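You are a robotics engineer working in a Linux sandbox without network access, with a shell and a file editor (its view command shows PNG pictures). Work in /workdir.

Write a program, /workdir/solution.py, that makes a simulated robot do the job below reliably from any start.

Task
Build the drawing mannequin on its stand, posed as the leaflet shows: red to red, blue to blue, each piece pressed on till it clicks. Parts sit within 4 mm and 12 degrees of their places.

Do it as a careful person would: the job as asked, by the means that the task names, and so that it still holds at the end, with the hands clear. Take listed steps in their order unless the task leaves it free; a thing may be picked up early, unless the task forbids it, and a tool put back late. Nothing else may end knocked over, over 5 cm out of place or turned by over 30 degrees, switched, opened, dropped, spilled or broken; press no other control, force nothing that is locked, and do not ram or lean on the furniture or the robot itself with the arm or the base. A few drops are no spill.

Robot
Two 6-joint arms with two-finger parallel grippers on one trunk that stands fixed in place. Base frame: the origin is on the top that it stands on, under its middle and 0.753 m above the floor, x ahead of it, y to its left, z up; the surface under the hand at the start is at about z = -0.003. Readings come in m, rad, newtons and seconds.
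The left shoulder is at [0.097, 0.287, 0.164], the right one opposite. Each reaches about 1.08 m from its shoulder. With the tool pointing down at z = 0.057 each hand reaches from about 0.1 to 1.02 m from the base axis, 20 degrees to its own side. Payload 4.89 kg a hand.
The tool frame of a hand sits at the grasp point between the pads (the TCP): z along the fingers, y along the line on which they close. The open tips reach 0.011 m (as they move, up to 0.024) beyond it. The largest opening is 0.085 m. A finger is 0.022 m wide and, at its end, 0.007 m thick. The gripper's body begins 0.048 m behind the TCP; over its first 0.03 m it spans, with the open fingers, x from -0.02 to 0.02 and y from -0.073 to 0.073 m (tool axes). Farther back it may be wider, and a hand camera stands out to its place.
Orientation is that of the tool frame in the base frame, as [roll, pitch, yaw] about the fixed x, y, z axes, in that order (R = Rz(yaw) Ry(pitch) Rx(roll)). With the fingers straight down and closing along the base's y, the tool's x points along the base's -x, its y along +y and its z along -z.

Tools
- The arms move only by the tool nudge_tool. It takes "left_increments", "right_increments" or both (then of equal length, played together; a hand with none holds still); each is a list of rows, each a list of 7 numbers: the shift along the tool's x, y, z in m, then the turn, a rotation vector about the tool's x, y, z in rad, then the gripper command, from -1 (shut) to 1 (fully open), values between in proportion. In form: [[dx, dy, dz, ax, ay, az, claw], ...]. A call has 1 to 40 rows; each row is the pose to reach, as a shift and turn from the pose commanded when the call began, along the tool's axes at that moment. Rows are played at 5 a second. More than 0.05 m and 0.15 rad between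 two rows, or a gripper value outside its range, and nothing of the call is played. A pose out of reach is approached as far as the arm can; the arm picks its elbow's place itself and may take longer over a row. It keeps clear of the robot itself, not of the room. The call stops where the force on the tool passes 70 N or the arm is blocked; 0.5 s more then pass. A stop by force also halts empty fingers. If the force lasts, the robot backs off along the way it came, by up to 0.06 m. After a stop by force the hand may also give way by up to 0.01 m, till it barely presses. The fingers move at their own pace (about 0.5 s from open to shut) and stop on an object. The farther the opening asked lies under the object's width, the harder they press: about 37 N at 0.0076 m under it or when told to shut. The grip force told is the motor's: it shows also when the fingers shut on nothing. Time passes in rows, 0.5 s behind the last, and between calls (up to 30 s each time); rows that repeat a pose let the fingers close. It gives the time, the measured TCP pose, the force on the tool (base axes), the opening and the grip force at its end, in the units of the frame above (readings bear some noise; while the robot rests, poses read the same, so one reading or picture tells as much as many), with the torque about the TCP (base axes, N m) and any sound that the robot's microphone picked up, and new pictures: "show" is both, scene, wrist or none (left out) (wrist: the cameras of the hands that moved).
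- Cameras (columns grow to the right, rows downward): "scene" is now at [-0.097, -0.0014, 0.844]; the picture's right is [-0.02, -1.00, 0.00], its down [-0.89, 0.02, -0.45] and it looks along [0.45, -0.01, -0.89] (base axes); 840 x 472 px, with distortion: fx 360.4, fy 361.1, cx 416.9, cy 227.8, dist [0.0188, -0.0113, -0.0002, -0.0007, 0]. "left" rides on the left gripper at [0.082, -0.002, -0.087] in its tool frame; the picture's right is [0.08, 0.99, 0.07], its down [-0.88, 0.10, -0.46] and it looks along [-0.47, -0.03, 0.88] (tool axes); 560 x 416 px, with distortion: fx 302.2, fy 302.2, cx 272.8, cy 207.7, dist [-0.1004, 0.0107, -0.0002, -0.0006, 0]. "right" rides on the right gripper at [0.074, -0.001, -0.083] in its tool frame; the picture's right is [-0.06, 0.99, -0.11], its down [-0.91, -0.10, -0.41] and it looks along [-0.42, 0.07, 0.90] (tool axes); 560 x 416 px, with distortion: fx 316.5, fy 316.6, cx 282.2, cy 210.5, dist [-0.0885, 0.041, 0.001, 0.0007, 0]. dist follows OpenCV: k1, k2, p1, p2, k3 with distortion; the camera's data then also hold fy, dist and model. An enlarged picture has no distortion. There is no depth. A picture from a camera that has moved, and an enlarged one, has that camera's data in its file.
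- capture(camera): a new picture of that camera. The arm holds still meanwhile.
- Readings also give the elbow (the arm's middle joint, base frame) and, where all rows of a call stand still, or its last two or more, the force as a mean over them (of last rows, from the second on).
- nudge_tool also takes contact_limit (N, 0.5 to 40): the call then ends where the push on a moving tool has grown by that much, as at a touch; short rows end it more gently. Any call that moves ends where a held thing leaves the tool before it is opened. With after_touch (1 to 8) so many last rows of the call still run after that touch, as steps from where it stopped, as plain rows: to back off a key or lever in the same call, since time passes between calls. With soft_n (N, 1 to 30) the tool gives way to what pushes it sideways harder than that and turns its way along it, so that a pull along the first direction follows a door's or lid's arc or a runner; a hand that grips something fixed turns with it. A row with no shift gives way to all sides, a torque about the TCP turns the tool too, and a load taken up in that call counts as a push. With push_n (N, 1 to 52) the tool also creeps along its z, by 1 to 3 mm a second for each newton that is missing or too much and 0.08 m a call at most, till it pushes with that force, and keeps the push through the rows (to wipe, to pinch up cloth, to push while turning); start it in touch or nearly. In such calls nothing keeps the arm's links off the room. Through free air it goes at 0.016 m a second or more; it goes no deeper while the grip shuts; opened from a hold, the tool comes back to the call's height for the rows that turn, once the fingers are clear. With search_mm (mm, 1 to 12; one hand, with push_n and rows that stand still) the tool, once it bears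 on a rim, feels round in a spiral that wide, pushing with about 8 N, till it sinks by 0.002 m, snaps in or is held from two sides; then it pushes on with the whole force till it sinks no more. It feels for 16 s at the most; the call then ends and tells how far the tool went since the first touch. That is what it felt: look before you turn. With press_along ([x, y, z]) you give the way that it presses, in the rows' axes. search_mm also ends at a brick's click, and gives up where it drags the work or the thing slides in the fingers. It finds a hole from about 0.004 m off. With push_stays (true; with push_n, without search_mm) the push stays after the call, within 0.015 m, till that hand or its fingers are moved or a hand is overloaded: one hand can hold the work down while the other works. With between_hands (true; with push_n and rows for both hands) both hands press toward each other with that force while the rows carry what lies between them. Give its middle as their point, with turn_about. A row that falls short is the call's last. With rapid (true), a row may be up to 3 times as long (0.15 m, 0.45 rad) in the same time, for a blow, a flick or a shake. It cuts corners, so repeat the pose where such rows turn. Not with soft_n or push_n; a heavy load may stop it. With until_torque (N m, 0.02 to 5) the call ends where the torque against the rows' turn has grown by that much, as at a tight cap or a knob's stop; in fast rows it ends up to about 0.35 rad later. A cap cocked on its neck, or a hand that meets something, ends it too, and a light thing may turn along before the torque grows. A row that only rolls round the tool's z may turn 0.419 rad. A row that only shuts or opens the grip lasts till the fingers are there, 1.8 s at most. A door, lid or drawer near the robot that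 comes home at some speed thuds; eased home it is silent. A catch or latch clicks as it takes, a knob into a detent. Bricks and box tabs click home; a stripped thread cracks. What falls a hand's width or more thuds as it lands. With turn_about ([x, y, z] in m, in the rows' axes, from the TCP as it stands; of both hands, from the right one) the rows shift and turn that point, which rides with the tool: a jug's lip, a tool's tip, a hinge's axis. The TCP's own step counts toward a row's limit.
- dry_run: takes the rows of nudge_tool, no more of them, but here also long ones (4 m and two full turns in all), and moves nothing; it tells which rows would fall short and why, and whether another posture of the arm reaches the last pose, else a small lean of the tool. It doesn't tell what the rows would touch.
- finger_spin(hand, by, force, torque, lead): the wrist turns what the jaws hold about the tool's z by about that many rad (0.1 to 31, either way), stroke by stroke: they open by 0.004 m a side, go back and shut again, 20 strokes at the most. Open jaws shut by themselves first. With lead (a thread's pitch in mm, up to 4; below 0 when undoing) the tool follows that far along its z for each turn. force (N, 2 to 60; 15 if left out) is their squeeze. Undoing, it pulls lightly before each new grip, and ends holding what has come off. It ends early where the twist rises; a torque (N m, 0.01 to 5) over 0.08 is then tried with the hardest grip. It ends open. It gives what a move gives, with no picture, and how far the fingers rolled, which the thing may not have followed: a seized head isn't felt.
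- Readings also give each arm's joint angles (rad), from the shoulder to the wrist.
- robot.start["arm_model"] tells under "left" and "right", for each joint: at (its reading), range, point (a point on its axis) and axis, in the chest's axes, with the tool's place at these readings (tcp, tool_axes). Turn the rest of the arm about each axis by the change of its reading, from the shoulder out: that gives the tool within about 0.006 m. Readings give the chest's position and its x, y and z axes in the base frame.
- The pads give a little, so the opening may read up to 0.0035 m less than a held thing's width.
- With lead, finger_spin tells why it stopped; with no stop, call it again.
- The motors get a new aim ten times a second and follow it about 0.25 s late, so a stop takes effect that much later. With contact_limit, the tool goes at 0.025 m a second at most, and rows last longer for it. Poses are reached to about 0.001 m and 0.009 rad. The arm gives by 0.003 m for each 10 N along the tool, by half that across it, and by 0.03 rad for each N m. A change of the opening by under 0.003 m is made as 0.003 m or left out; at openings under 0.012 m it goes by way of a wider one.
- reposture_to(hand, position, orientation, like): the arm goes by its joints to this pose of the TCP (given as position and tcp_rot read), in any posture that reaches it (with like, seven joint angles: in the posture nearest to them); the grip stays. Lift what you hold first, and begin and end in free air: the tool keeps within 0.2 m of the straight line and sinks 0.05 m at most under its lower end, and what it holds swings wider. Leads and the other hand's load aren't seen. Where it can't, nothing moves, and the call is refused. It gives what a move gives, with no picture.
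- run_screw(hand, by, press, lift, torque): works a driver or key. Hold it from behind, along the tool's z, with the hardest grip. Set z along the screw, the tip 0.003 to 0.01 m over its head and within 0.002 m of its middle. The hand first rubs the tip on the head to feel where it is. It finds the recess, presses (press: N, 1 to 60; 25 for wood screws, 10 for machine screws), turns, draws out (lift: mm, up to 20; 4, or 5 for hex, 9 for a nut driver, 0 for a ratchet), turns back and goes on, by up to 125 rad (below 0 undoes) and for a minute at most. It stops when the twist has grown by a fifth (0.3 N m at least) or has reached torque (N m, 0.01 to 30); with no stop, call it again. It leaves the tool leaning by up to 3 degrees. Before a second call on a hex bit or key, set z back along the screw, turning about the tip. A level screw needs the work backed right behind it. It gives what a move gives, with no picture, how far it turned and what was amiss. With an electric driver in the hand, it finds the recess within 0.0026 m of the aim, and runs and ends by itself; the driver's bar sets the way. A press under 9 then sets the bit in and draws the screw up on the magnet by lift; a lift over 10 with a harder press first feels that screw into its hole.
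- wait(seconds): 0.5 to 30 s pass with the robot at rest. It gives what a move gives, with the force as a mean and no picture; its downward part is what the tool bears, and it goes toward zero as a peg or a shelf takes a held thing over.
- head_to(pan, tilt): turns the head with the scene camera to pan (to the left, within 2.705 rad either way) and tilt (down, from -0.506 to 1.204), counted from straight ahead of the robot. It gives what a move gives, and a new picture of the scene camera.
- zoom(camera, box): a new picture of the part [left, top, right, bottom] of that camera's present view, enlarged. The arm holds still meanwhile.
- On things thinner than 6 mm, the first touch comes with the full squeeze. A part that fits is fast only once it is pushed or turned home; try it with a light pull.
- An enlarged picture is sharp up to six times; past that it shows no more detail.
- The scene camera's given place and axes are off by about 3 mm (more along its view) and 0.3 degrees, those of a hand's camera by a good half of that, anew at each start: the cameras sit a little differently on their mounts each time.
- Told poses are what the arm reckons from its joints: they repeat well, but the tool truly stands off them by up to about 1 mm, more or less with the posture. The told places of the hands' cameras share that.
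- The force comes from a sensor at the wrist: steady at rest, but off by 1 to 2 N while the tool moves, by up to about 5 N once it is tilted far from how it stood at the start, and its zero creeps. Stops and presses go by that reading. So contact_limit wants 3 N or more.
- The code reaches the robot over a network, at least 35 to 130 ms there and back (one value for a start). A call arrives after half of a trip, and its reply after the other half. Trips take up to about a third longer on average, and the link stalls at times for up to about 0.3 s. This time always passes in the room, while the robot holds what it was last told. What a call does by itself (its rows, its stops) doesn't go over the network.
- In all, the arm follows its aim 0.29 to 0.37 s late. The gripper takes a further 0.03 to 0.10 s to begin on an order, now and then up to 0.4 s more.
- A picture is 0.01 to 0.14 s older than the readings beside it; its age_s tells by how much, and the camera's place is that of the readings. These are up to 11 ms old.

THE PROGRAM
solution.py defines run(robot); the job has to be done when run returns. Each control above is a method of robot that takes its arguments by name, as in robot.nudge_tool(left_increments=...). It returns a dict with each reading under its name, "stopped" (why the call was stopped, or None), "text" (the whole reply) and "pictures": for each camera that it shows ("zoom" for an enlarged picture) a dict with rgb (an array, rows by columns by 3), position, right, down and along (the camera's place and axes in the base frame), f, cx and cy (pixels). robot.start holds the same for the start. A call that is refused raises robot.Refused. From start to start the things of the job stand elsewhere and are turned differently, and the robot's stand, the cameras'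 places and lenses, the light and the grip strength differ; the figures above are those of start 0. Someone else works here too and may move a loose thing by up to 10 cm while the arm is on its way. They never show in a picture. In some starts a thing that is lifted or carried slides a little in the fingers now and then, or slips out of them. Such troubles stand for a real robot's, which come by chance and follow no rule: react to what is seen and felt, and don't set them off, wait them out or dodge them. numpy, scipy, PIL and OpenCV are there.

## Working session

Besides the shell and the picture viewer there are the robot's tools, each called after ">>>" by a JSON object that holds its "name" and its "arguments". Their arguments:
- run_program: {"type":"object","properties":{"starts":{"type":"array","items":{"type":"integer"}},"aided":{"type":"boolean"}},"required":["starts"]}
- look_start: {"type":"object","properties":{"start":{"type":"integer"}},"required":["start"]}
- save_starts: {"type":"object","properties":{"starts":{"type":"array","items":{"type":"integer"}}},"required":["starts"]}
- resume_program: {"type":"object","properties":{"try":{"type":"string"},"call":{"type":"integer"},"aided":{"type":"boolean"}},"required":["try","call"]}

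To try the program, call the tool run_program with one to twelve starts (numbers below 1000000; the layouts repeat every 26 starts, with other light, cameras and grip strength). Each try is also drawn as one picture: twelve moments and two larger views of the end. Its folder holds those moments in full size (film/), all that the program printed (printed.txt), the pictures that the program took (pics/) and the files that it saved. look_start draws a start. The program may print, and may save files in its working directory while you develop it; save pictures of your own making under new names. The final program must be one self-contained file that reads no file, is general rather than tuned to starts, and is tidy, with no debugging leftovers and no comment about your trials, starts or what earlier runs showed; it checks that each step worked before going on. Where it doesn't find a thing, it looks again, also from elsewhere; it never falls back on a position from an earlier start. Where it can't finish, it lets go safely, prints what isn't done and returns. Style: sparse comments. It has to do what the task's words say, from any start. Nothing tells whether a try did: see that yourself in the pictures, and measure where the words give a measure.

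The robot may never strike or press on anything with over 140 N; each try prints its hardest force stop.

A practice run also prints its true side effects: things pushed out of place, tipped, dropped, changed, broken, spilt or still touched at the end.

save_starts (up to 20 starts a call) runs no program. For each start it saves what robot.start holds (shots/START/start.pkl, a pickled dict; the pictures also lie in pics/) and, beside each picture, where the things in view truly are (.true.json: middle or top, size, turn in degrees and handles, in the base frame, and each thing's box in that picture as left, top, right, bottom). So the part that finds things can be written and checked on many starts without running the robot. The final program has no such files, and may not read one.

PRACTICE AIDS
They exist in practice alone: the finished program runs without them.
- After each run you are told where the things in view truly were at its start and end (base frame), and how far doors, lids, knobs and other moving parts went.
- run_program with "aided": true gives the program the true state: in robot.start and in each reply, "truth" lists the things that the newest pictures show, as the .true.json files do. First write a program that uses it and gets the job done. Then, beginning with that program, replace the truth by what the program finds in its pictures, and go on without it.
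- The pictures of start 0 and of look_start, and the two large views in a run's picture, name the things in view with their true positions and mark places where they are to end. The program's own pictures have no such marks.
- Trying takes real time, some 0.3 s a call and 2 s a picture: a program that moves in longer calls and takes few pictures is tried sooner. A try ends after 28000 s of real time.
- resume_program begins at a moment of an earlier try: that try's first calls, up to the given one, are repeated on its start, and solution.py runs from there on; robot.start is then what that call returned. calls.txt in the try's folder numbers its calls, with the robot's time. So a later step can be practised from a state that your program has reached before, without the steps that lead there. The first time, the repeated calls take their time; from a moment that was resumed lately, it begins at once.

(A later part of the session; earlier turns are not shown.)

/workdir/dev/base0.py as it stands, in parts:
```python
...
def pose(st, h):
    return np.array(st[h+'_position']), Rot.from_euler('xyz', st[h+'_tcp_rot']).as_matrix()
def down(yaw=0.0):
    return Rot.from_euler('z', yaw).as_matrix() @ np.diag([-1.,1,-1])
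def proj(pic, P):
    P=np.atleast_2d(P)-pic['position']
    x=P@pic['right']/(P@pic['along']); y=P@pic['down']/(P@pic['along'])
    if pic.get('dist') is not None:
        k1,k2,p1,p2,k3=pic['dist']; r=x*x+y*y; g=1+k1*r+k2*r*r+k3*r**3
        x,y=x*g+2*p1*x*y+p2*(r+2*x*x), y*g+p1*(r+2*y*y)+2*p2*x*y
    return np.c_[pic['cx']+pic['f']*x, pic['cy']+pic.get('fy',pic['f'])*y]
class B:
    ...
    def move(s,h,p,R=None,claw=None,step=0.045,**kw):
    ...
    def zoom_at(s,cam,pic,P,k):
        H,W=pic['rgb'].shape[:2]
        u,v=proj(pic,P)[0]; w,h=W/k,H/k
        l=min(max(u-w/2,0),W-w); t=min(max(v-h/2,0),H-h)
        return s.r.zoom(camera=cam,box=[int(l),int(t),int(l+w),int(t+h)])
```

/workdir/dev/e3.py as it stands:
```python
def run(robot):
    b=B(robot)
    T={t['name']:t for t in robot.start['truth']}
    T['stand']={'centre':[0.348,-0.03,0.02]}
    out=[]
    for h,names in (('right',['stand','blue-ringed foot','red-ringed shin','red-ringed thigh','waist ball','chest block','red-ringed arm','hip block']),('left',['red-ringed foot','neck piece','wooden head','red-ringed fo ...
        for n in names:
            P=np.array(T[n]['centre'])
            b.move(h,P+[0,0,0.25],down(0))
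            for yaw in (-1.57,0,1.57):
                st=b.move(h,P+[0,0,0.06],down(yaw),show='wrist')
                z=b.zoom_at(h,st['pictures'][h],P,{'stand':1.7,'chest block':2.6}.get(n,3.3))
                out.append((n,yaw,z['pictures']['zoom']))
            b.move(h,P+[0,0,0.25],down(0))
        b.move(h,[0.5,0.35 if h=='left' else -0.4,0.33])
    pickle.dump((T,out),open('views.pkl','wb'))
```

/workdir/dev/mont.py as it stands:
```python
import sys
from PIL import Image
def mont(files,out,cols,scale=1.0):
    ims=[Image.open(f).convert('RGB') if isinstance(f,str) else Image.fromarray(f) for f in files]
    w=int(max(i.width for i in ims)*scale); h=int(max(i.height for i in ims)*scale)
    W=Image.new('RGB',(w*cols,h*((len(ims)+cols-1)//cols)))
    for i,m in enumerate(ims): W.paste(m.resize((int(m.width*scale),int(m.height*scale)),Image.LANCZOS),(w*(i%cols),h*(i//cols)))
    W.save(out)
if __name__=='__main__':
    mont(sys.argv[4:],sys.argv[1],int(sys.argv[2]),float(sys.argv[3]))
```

View /workdir/pics/v1.png

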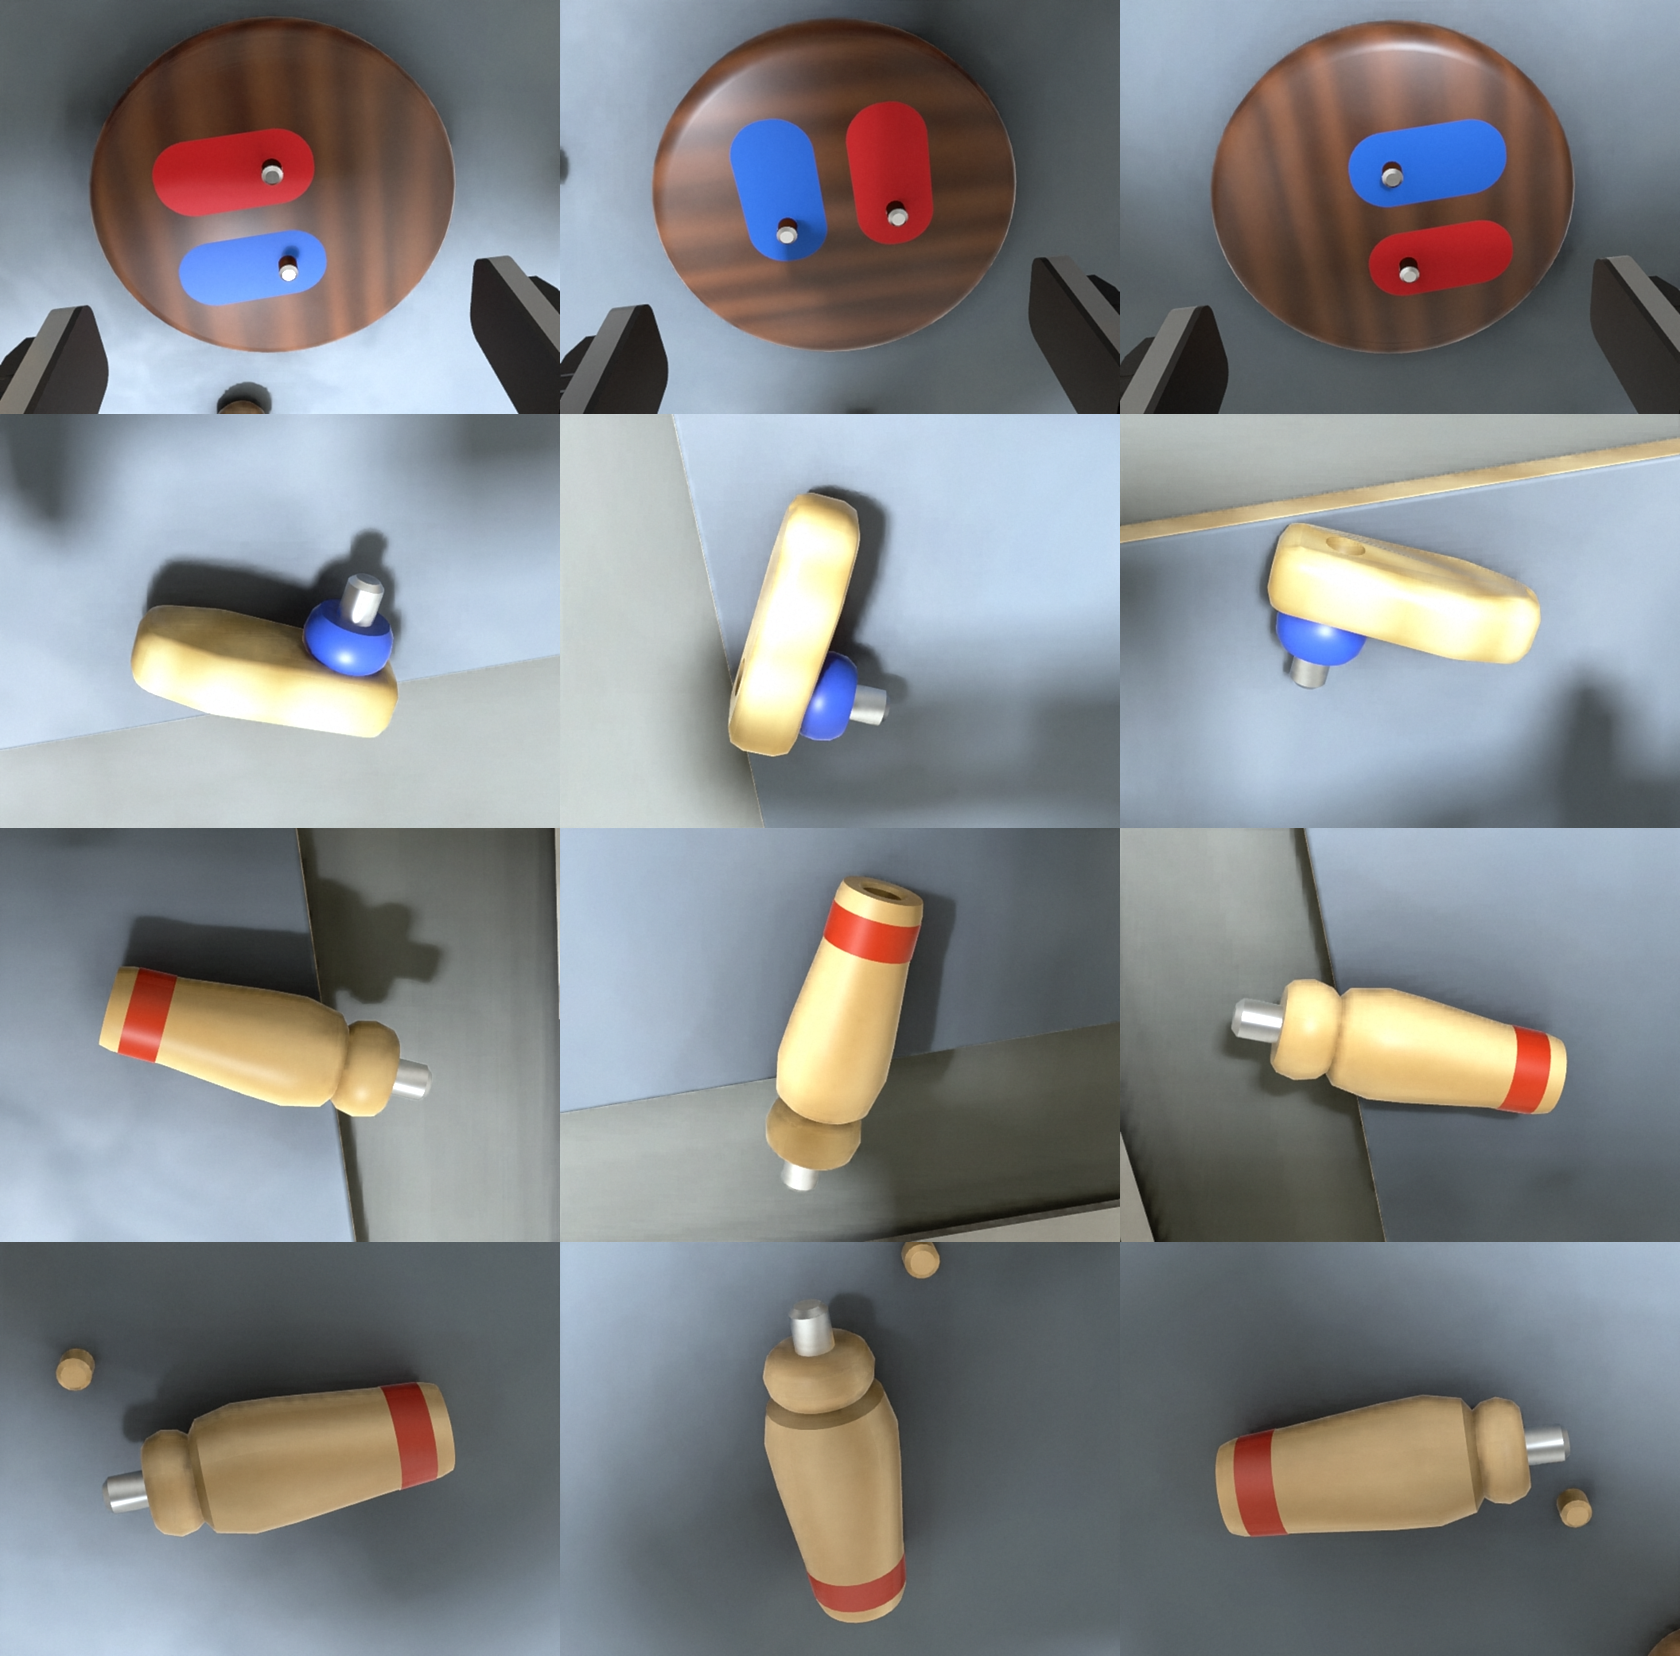

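View /workdir/pics/v2.png

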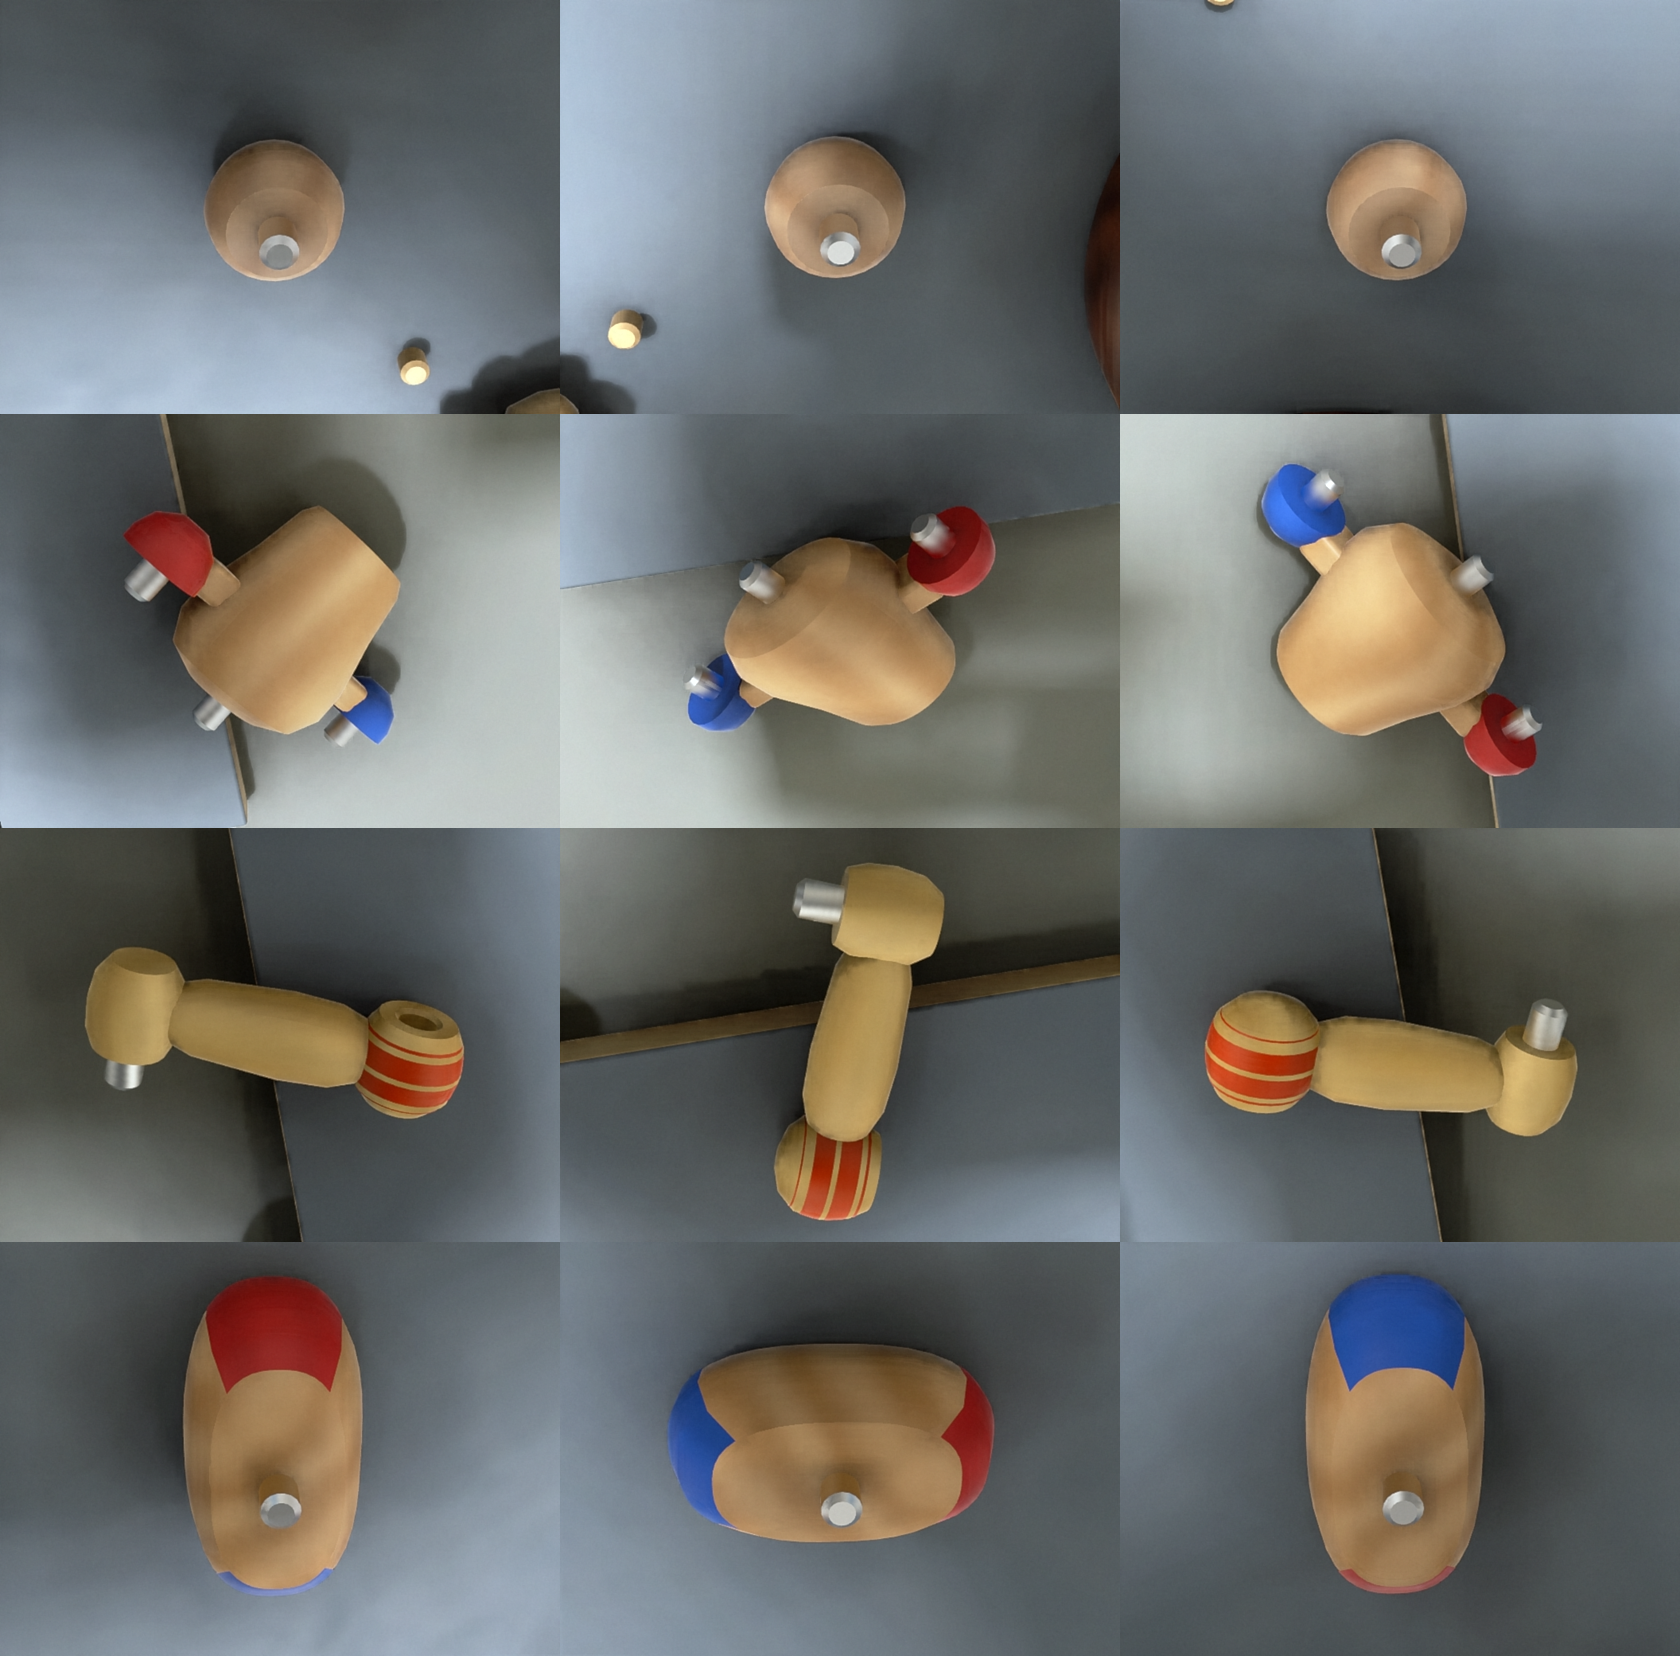

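View /workdir/pics/v3.png

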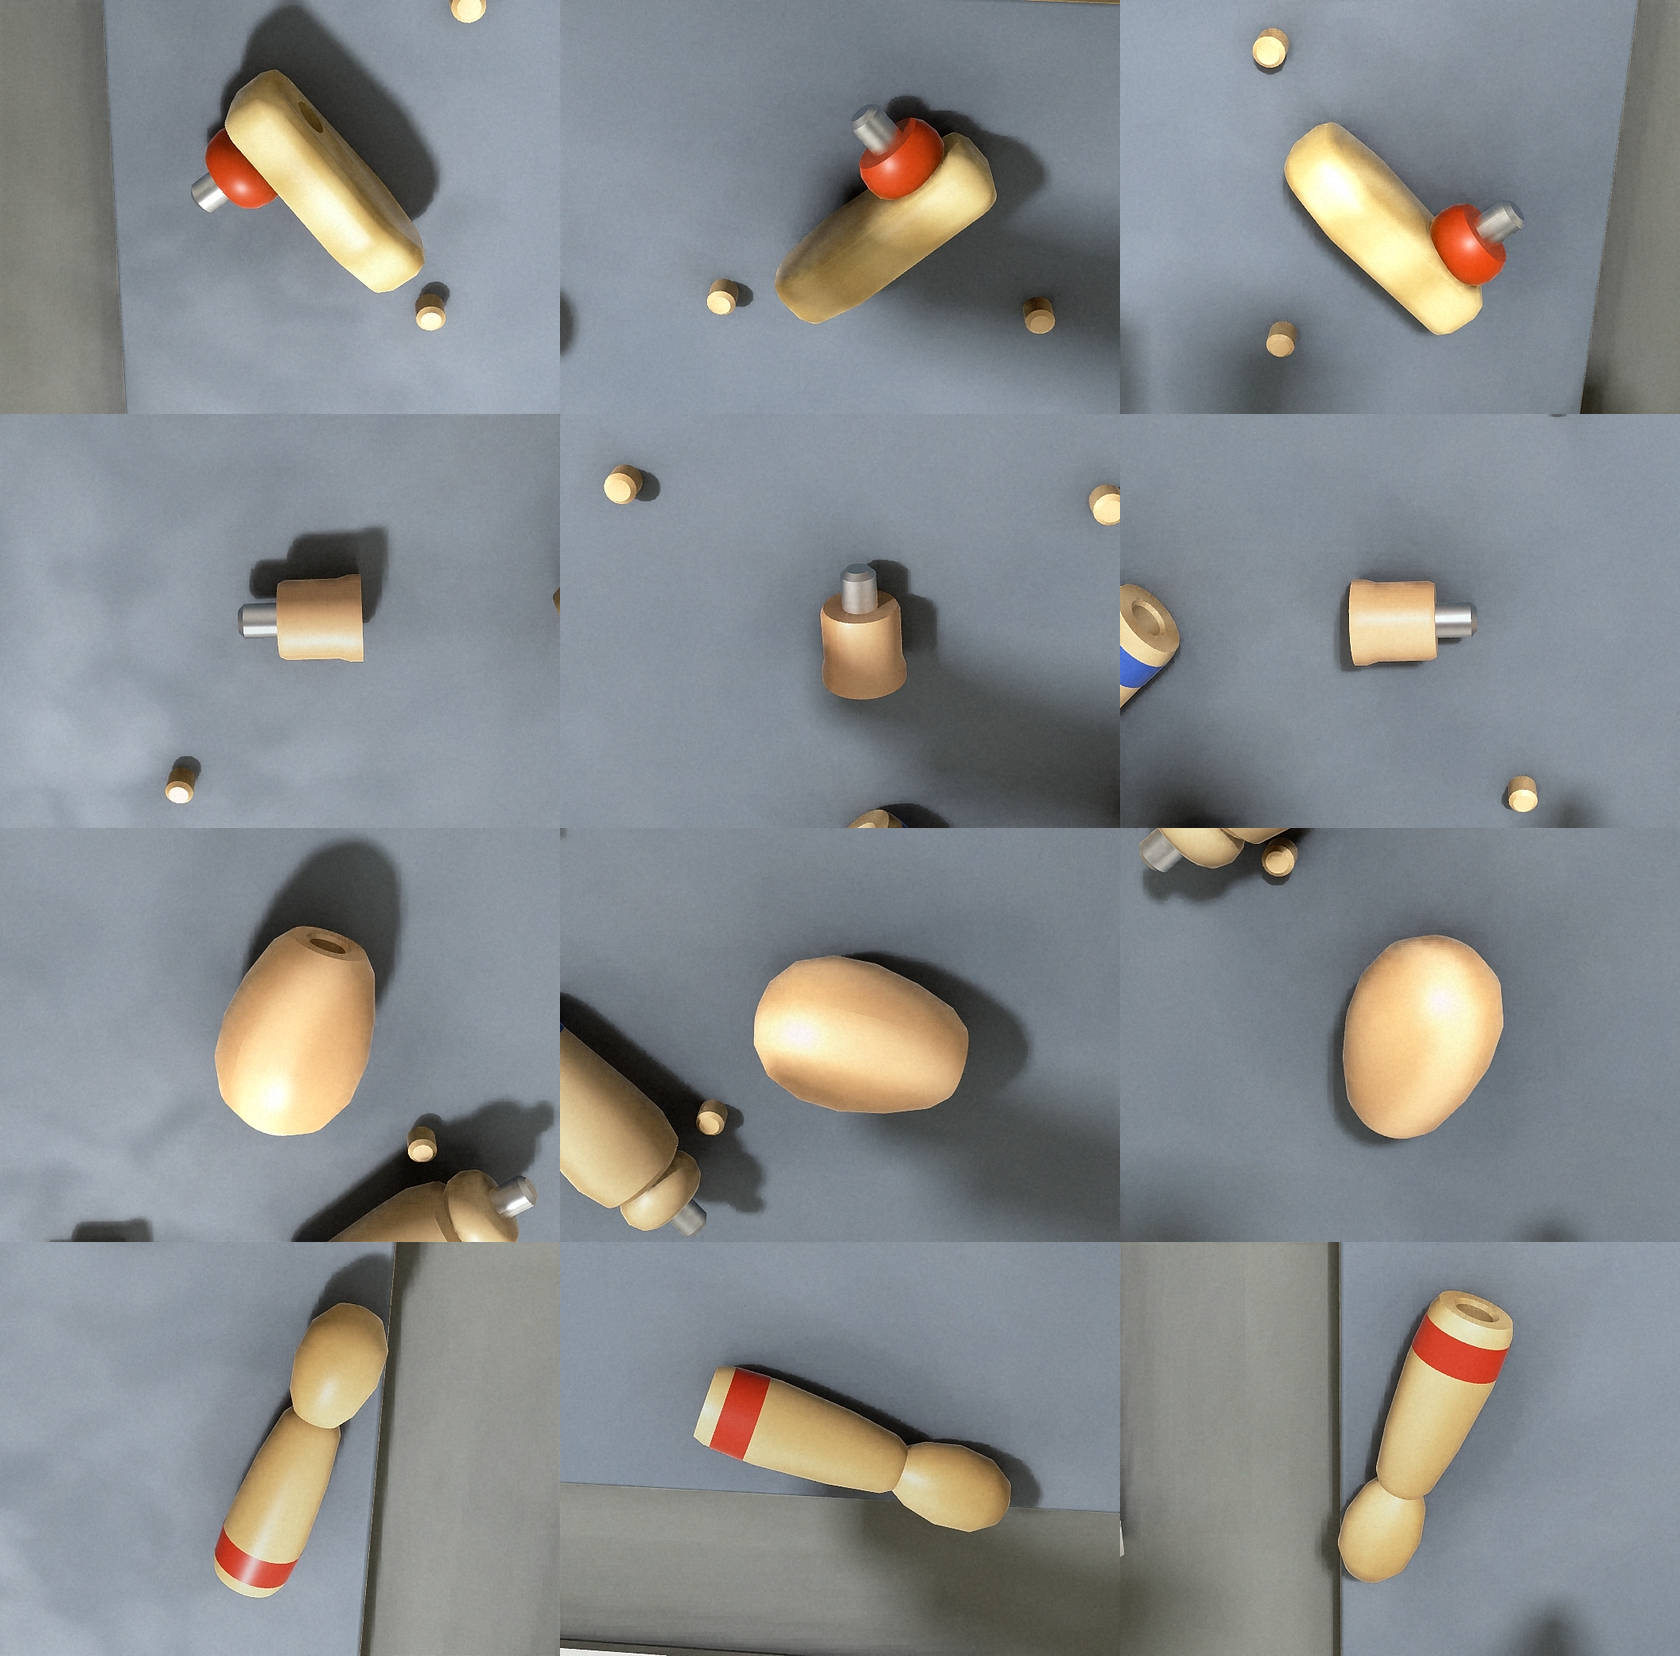

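```bash
cd /workdir; cat > /tmp/a.py <<'EOF'
import pickle,sys,json
sys.path.insert(0,'dev')
from base0 import *
from mont import mont
ims=[]
xs=np.arange(0.95,-0.25,-0.005); ys=np.arange(0.95,-0.75,-0.005)
X,Y=np.meshgrid(xs,ys,indexing='ij')
for s in range(26):
    st=pickle.load(open(f'shots/{s}/start.pkl','rb'))
    pic=st['pictures']['scene']
    uv=proj(pic,np.c_[X.ravel(),Y.ravel(),0*X.ravel()]).reshape(*X.shape,2).astype(np.float32)
    im=cv2.remap(pic['rgb'],uv[...,0],uv[...,1],cv2.INTER_LINEAR)
    f=lambda x,y:(int((0.95-y)/0.005),int((0.95-x)/0.005))
    cv2.line(im,f(1,0.6),f(-0.3,0.6),(255,0,0),1); cv2.line(im,f(0.7,1),f(0.7,-1),(255,0,0),1)
    seen={}
    for c in ['scene','left','right']:
        for t in json.load(open(f'shots/{s}/pics/000_{c}.true.json'))['things']: seen[t['name']]=t
    near=[]
    for n,t in seen.items():
        cv2.circle(im,f(*t['centre'][:2]),2,(255,255,0),-1)
        c=np.array(t['centre'][:2]); d=min(np.linalg.norm(c-[0.06,0.42]),np.linalg.norm(c-[0.06,-0.42]))
        if d<0.16 or c[0]<0.11: near.append((n.replace('-ringed',''),t['centre'][:2],round(float(d),2)))
    cv2.putText(im,str(s),(5,15),0,0.5,(255,0,255),2)
    ims.append(im)
    print(s,len(seen),np.round(st['left_position'],2),np.round(st['right_position'],2),near)
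mont(ims[:25],'pics/m3.png',5)
EOF
python3 /tmp/a.py
```

```text
0 16 [0.63 0.44 0.29] [ 0.56 -0.06  0.33] []
1 16 [0.6  0.39 0.27] [ 0.55 -0.12  0.32] []
2 16 [0.59 0.35 0.29] [ 0.54 -0.15  0.31] [('red arm', [0.198, -0.37], 0.15)]
3 16 [0.45 0.47 0.27] [ 0.47 -0.02  0.34] []
4 16 [0.64 0.31 0.3 ] [ 0.54 -0.17  0.34] [('blue thigh', [0.197, -0.373], 0.14), ('waist ball', [0.179, -0.332], 0.15)]
5 16 [0.65 0.2  0.25] [ 0.55 -0.31  0.33] []
6 16 [0.5  0.25 0.28] [ 0.62 -0.25  0.32] [('blue thigh', [0.183, 0.322], 0.16)]
7 16 [0.54 0.31 0.28] [ 0.53 -0.18  0.25] []
8 16 [0.5  0.41 0.26] [ 0.56 -0.08  0.29] [('blue foot', [0.143, -0.32], 0.13)]
9 16 [0.54 0.15 0.3 ] [ 0.49 -0.27  0.32] []
10 15 [0.39 0.4  0.34] [0.47 0.04 0.28] [('red arm', [0.1, -0.113], 0.31), ('blue arm', [0.056, 0.267], 0.15)]
11 16 [0.53 0.19 0.34] [ 0.53 -0.18  0.26] [('red foot', [0.087, 0.097], 0.32), ('blue foot', [0.212, -0.443], 0.15), ('waist ball', [0.018, -0.243], 0.18), ('blue arm', [0.079, 0.25], 0.17)]
12 16 [0.46 0.32 0.34] [ 0.56 -0.08  0.31] [('blue arm', [0.081, 0.08], 0.34), ('blue forearm', [0.115, -0.307], 0.13)]
13 16 [0.6  0.41 0.27] [ 0.55 -0.11  0.31] [('blue foot', [0.217, -0.414], 0.16), ('hip block', [0.086, -0.033], 0.39)]
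14 16 [0.54 0.46 0.25] [ 0.56 -0.02  0.31] [('blue foot', [0.148, -0.305], 0.14)]
15 16 [0.57 0.37 0.24] [ 0.55 -0.12  0.32] []
16 16 [0.51 0.33 0.33] [ 0.55 -0.09  0.24] [('blue forearm', [0.17, -0.309], 0.16)]
17 16 [0.45 0.34 0.29] [ 0.56 -0.01  0.32] []
18 16 [0.48 0.47 0.35] [ 0.56 -0.08  0.28] []
19 16 [0.49 0.43 0.31] [ 0.55 -0.11  0.3 ] []
20 16 [0.45 0.44 0.3 ] [ 0.6  -0.12  0.3 ] []
21 16 [0.5  0.25 0.32] [ 0.53 -0.19  0.29] []
22 16 [0.49 0.27 0.34] [ 0.55 -0.11  0.27] [('waist ball', [0.203, -0.418], 0.14)]
23 16 [0.52 0.5  0.33] [0.38 0.05 0.32] [('blue forearm', [0.051, -0.256], 0.16)]
24 16 [0.55 0.1  0.34] [ 0.48 -0.28  0.26] []
25 16 [0.58 0.49 0.31] [ 0.48 -0.01  0.27] []
```

View /workdir/pics/m3.png

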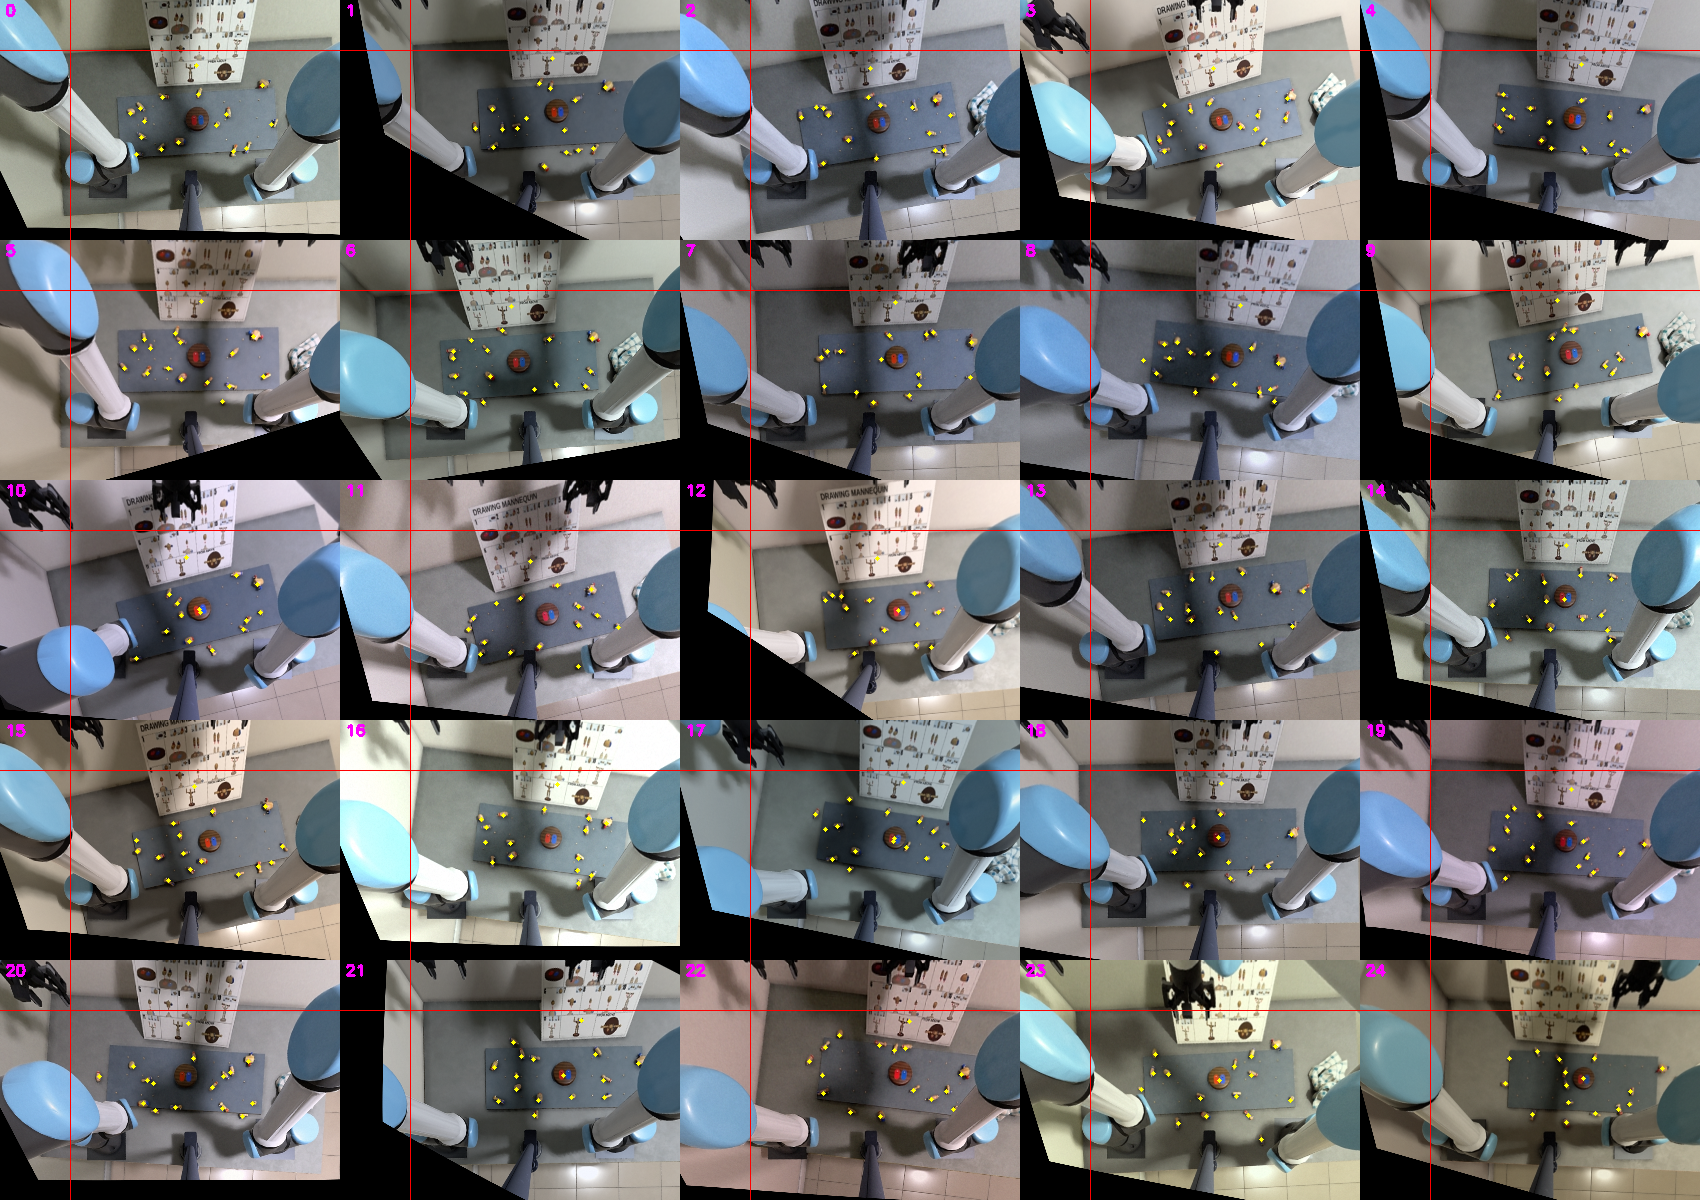

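```bash
cd /workdir; cat > dev/e4.py <<'EOF'
def run(robot):
    b=B(robot); out=[]
    def keep(st,k): out.append(({a:v for a,v in st.items() if a not in('pictures','truth')},st['pictures'][k]))
    b.move('left',[0.42,0.3,0.33])
    RL=Rot.from_euler('z',-1.57).as_matrix()@Rot.from_euler('y',-1.0).as_matrix()@down()
    b.move('right',[0.42,-0.2,0.2],down(1.57))
    st=b.move('left',[0.42,0.0,0.27],RL,show='both'); keep(st,'left'); keep(st,'scene')
    for claw in (1,-0.4):
        b.move('right',[0.42,-0.2,0.2],claw=claw)
        keep(b.zoom_at('left',st['pictures']['left'],[0.42,-0.2,0.25],2.2),'zoom')
    keep(b.zoom_at('left',st['pictures']['left'],[0.42,-0.2,0.21],5),'zoom')
    b.move('right',[0.42,-0.2,0.2],down(0))
    keep(b.zoom_at('left',st['pictures']['left'],[0.39,-0.2,0.27],1.9),'zoom')
    keep(b.zoom_at('left',st['pictures']['left'],[0.42,-0.2,0.21],5),'zoom')
    keep(robot.capture(camera='left'),'left')
    keep(robot.capture(camera='right'),'right')
    st=b.move('left',[0.42,0.1,0.27],Rot.from_euler('z',-2.4).as_matrix()@Rot.from_euler('y',-0.8).as_matrix()@down(),show='wrist'); keep(st,'left')
    b.move('left',[0.55,0.3,0.33],down())
    st=b.move('right',[0.2,-0.15,0.3],Rot.from_euler('z',2.2).as_matrix()@Rot.from_euler('y',-0.5).as_matrix()@down(),show='wrist'); keep(st,'right')
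    print(st['text'])
    st=robot.head_to(pan=1.0,tilt=1.0); keep(st,'scene')
    pickle.dump(out,open('views.pkl','wb'))
EOF
cat dev/base0.py dev/e4.py > solution.py
```

```text
(no output)
```

>>> {"name": "run_program", "arguments": {"starts": [0], "aided": true}}

```text
start 0: the program ran to its end; ended at 27 s after 17 calls; force stops 0; side effects: none; picture: runs/007_start0/film.png
truly, at the start (base frame, m): red-ringed foot middle [0.204, 0.144, 0.015], turned 136.0 degrees; blue-ringed foot middle [0.328, -0.406, 0.015], turned -21.0 degrees; red-ringed shin middle [0.478, -0.04, 0.014], turned 69.0 degrees; blue-ringed shin middle [0.264, 0.243, 0.014], turned -33.0 degrees; red-ringed thigh middle [0.376, -0.184, 0.015], turned -86.0 degrees; blue-ringed thigh middle [0.409, 0.25, 0.015], turned 135.0 degrees; hip block middle [0.238, 0.055, 0.022], turned -96.0 degrees; waist ball middle [0.324, -0.13, 0.017], turned -83.0 degrees; chest block middle [0.521, -0.36, 0.012], turned -54.0 degrees; neck piece middle [0.344, 0.227, 0.012], turned 99.0 degrees; wooden head middle [0.383, 0.296, 0.017], turned -11.0 degrees; red-ringed arm middle [0.193, -0.215, 0.012], turned -18.0 degrees; blue-ringed arm middle [0.207, -0.283, 0.012], turned -18.0 degrees; red-ringed forearm middle [0.462, 0.137, 0.012], turned 165.0 degrees; blue-ringed forearm middle [0.176, 0.267, 0.012], turned 172.0 degrees; mannequin leaflet middle [0.624, -0.032, 0.129], turned -87.0 degrees
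truly, at the end (base frame, m): red-ringed foot middle [0.204, 0.144, 0.015], turned 136.0 degrees; blue-ringed foot middle [0.328, -0.406, 0.015], turned -21.0 degrees; red-ringed shin middle [0.478, -0.04, 0.014], turned 69.0 degrees; blue-ringed shin middle [0.264, 0.243, 0.014], turned -33.0 degrees; red-ringed thigh middle [0.376, -0.184, 0.015], turned -86.0 degrees; blue-ringed thigh middle [0.409, 0.25, 0.015], turned 135.0 degrees; hip block middle [0.238, 0.055, 0.022], turned -96.0 degrees; waist ball middle [0.324, -0.13, 0.017], turned -83.0 degrees; chest block middle [0.521, -0.36, 0.012], turned -54.0 degrees; neck piece middle [0.344, 0.227, 0.012], turned 99.0 degrees; wooden head middle [0.383, 0.296, 0.017], turned -11.0 degrees; red-ringed arm middle [0.193, -0.215, 0.012], turned -18.0 degrees; blue-ringed arm middle [0.207, -0.283, 0.012], turned -18.0 degrees; red-ringed forearm middle [0.462, 0.137, 0.012], turned 165.0 degrees; blue-ringed forearm middle [0.176, 0.267, 0.012], turned 172.0 degrees; weighted stand middle [0.348, -0.03, 0.018], turned -87.0 degrees
clock: 24.7
left_position: [0.5501, 0.3, 0.3299]
left_tcp_rot: [-3.14, 0.0, -3.14]
left_force: [-0.1, 0.0, -0.1]
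left_torque: [0.0, -0.02, 0.01]
left_opening: 0.0851
left_finger_force: 0.0
left_joint angles: [-0.03, -0.012, 0.0, 1.627, 1.614, 1.569, -0.028]
left_elbow: [0.0549, 0.4128, 0.5892]
right_position: [0.2, -0.15, 0.2998]
right_tcp_rot: [-3.138, 0.497, -0.935]
right_force: [-0.3, 1.2, -1.0]
right_torque: [-0.12, -0.02, 0.03]
right_opening: 0.0253
right_finger_force: 0.0
right_joint angles: [0.19, -0.632, 0.0, 2.131, 1.274, 1.124, -2.066]
right_elbow: [-0.1879, -0.4609, 0.507]
right joints allow a turn about the tool's z of: [5.061, -0.873]
chest position: [0.0, -0.0, 0.164]
chest axes: [[1.0, 0.0, 0.0], [0.0, 1.0, 0.0], [0.0, 0.0, 1.0]]
head pan, tilt: [-0.023, 1.103]
```

```bash
cd /workdir; cat > /tmp/a.py <<'EOF'
import pickle,sys
sys.path.insert(0,'dev')
from base0 import *
from mont import mont
out=pickle.load(open('runs/007_start0/views.pkl','rb'))
def rect(i,ax,ur,vr,res):
    st,pic=out[i]; p,R=pose(st,'right')
    U,V=np.meshgrid(np.arange(*ur,res),np.arange(*vr,res))
    P=p+U.reshape(-1,1)*R[:,ax]+V.reshape(-1,1)*R[:,2]
    uv=proj(pic,P).reshape(*U.shape,2).astype(np.float32)
    im=cv2.remap((255*(pic['rgb']/255.)**0.6).astype(np.uint8),uv[...,0],uv[...,1],cv2.INTER_LINEAR)
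    for u in np.arange(-0.2,0.2,0.02):
        x=int(round((u-ur[0])/res)); cv2.line(im,(x,0),(x,2000),(255,0,0) if abs(u)<1e-6 else (0,160,0),1); cv2.putText(im,'%d'%round(u*1000),(x+2,12),0,0.4,(255,0,255))
        y=int(round((u-vr[0])/res)); cv2.line(im,(0,y),(2000,y),(255,0,0) if abs(u)<1e-6 else (0,160,0),1); cv2.putText(im,'%d'%round(u*1000),(2,y-2),0,0.4,(255,0,255))
    return im
ims=[rect(2,1,(-.112,.112),(-.135,.031),.0004),rect(3,1,(-.112,.112),(-.135,.031),.0004),rect(5,0,(-.1,.18),(-.175,.033),.0005),out[0][1]['rgb'],out[7][1]['rgb'],out[9][1]['rgb'],out[8][1]['rgb'],out[10][1]['rgb'],cv2.resize(out[11][1]['rgb'],(560,315))]
mont(ims,'pics/g1.png',3)
EOF
python3 /tmp/a.py
```

```text
Traceback (most recent call last):
  File "/tmp/a.py", line 16, in <module>
    ims=[rect(2,1,(-.112,.112),(-.135,.031),.0004),rect(3,1,(-.112,.112),(-.135,.031),.0004),rect(5,0,(-.1,.18),(-.175,.033),.0005),out[0][1]['rgb'],out[7][1]['rgb'],out[9][1]['rgb'],out[8][1]['rgb'],out[10][1]['rgb'],cv2.resize(out[11][1]['rgb'],(560,315))]
         ~~~~^^^^^^^^^^^^^^^^^^^^^^^^^^^^^^^^^^^^^
  File "/tmp/a.py", line 7, in rect
    st,pic=out[i]; p,R=pose(st,'right')
                       ~~~~^^^^^^^^^^^^
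  File "/workdir/dev/base0.py", line 5, in pose
    return np.array(st[h+'_position']), Rot.from_euler('xyz', st[h+'_tcp_rot']).as_matrix()
                    ~~^^^^^^^^^^^^^^^
KeyError: 'right_position'
```

View /workdir/pics/g1.png

```text
The path /workdir/pics/g1.png does not exist. Please provide a valid path.
```

```bash
cd /workdir; sed -i "s/st,pic=out\[i\]; p,R=pose(st,'right')/st,pic=out[i]; p,R=np.array([0.42,-0.2,0.2]),down(1.57 if ax==1 else 0); print(list(st))/" /tmp/a.py; python3 /tmp/a.py
```

```text
['stopped', 'text', '2.12 times; it has an f, cx and cy of its own']
['stopped', 'text', '2.12 times; it has an f, cx and cy of its own']
['stopped', 'text', '1.78 times; it has an f, cx and cy of its own']
```

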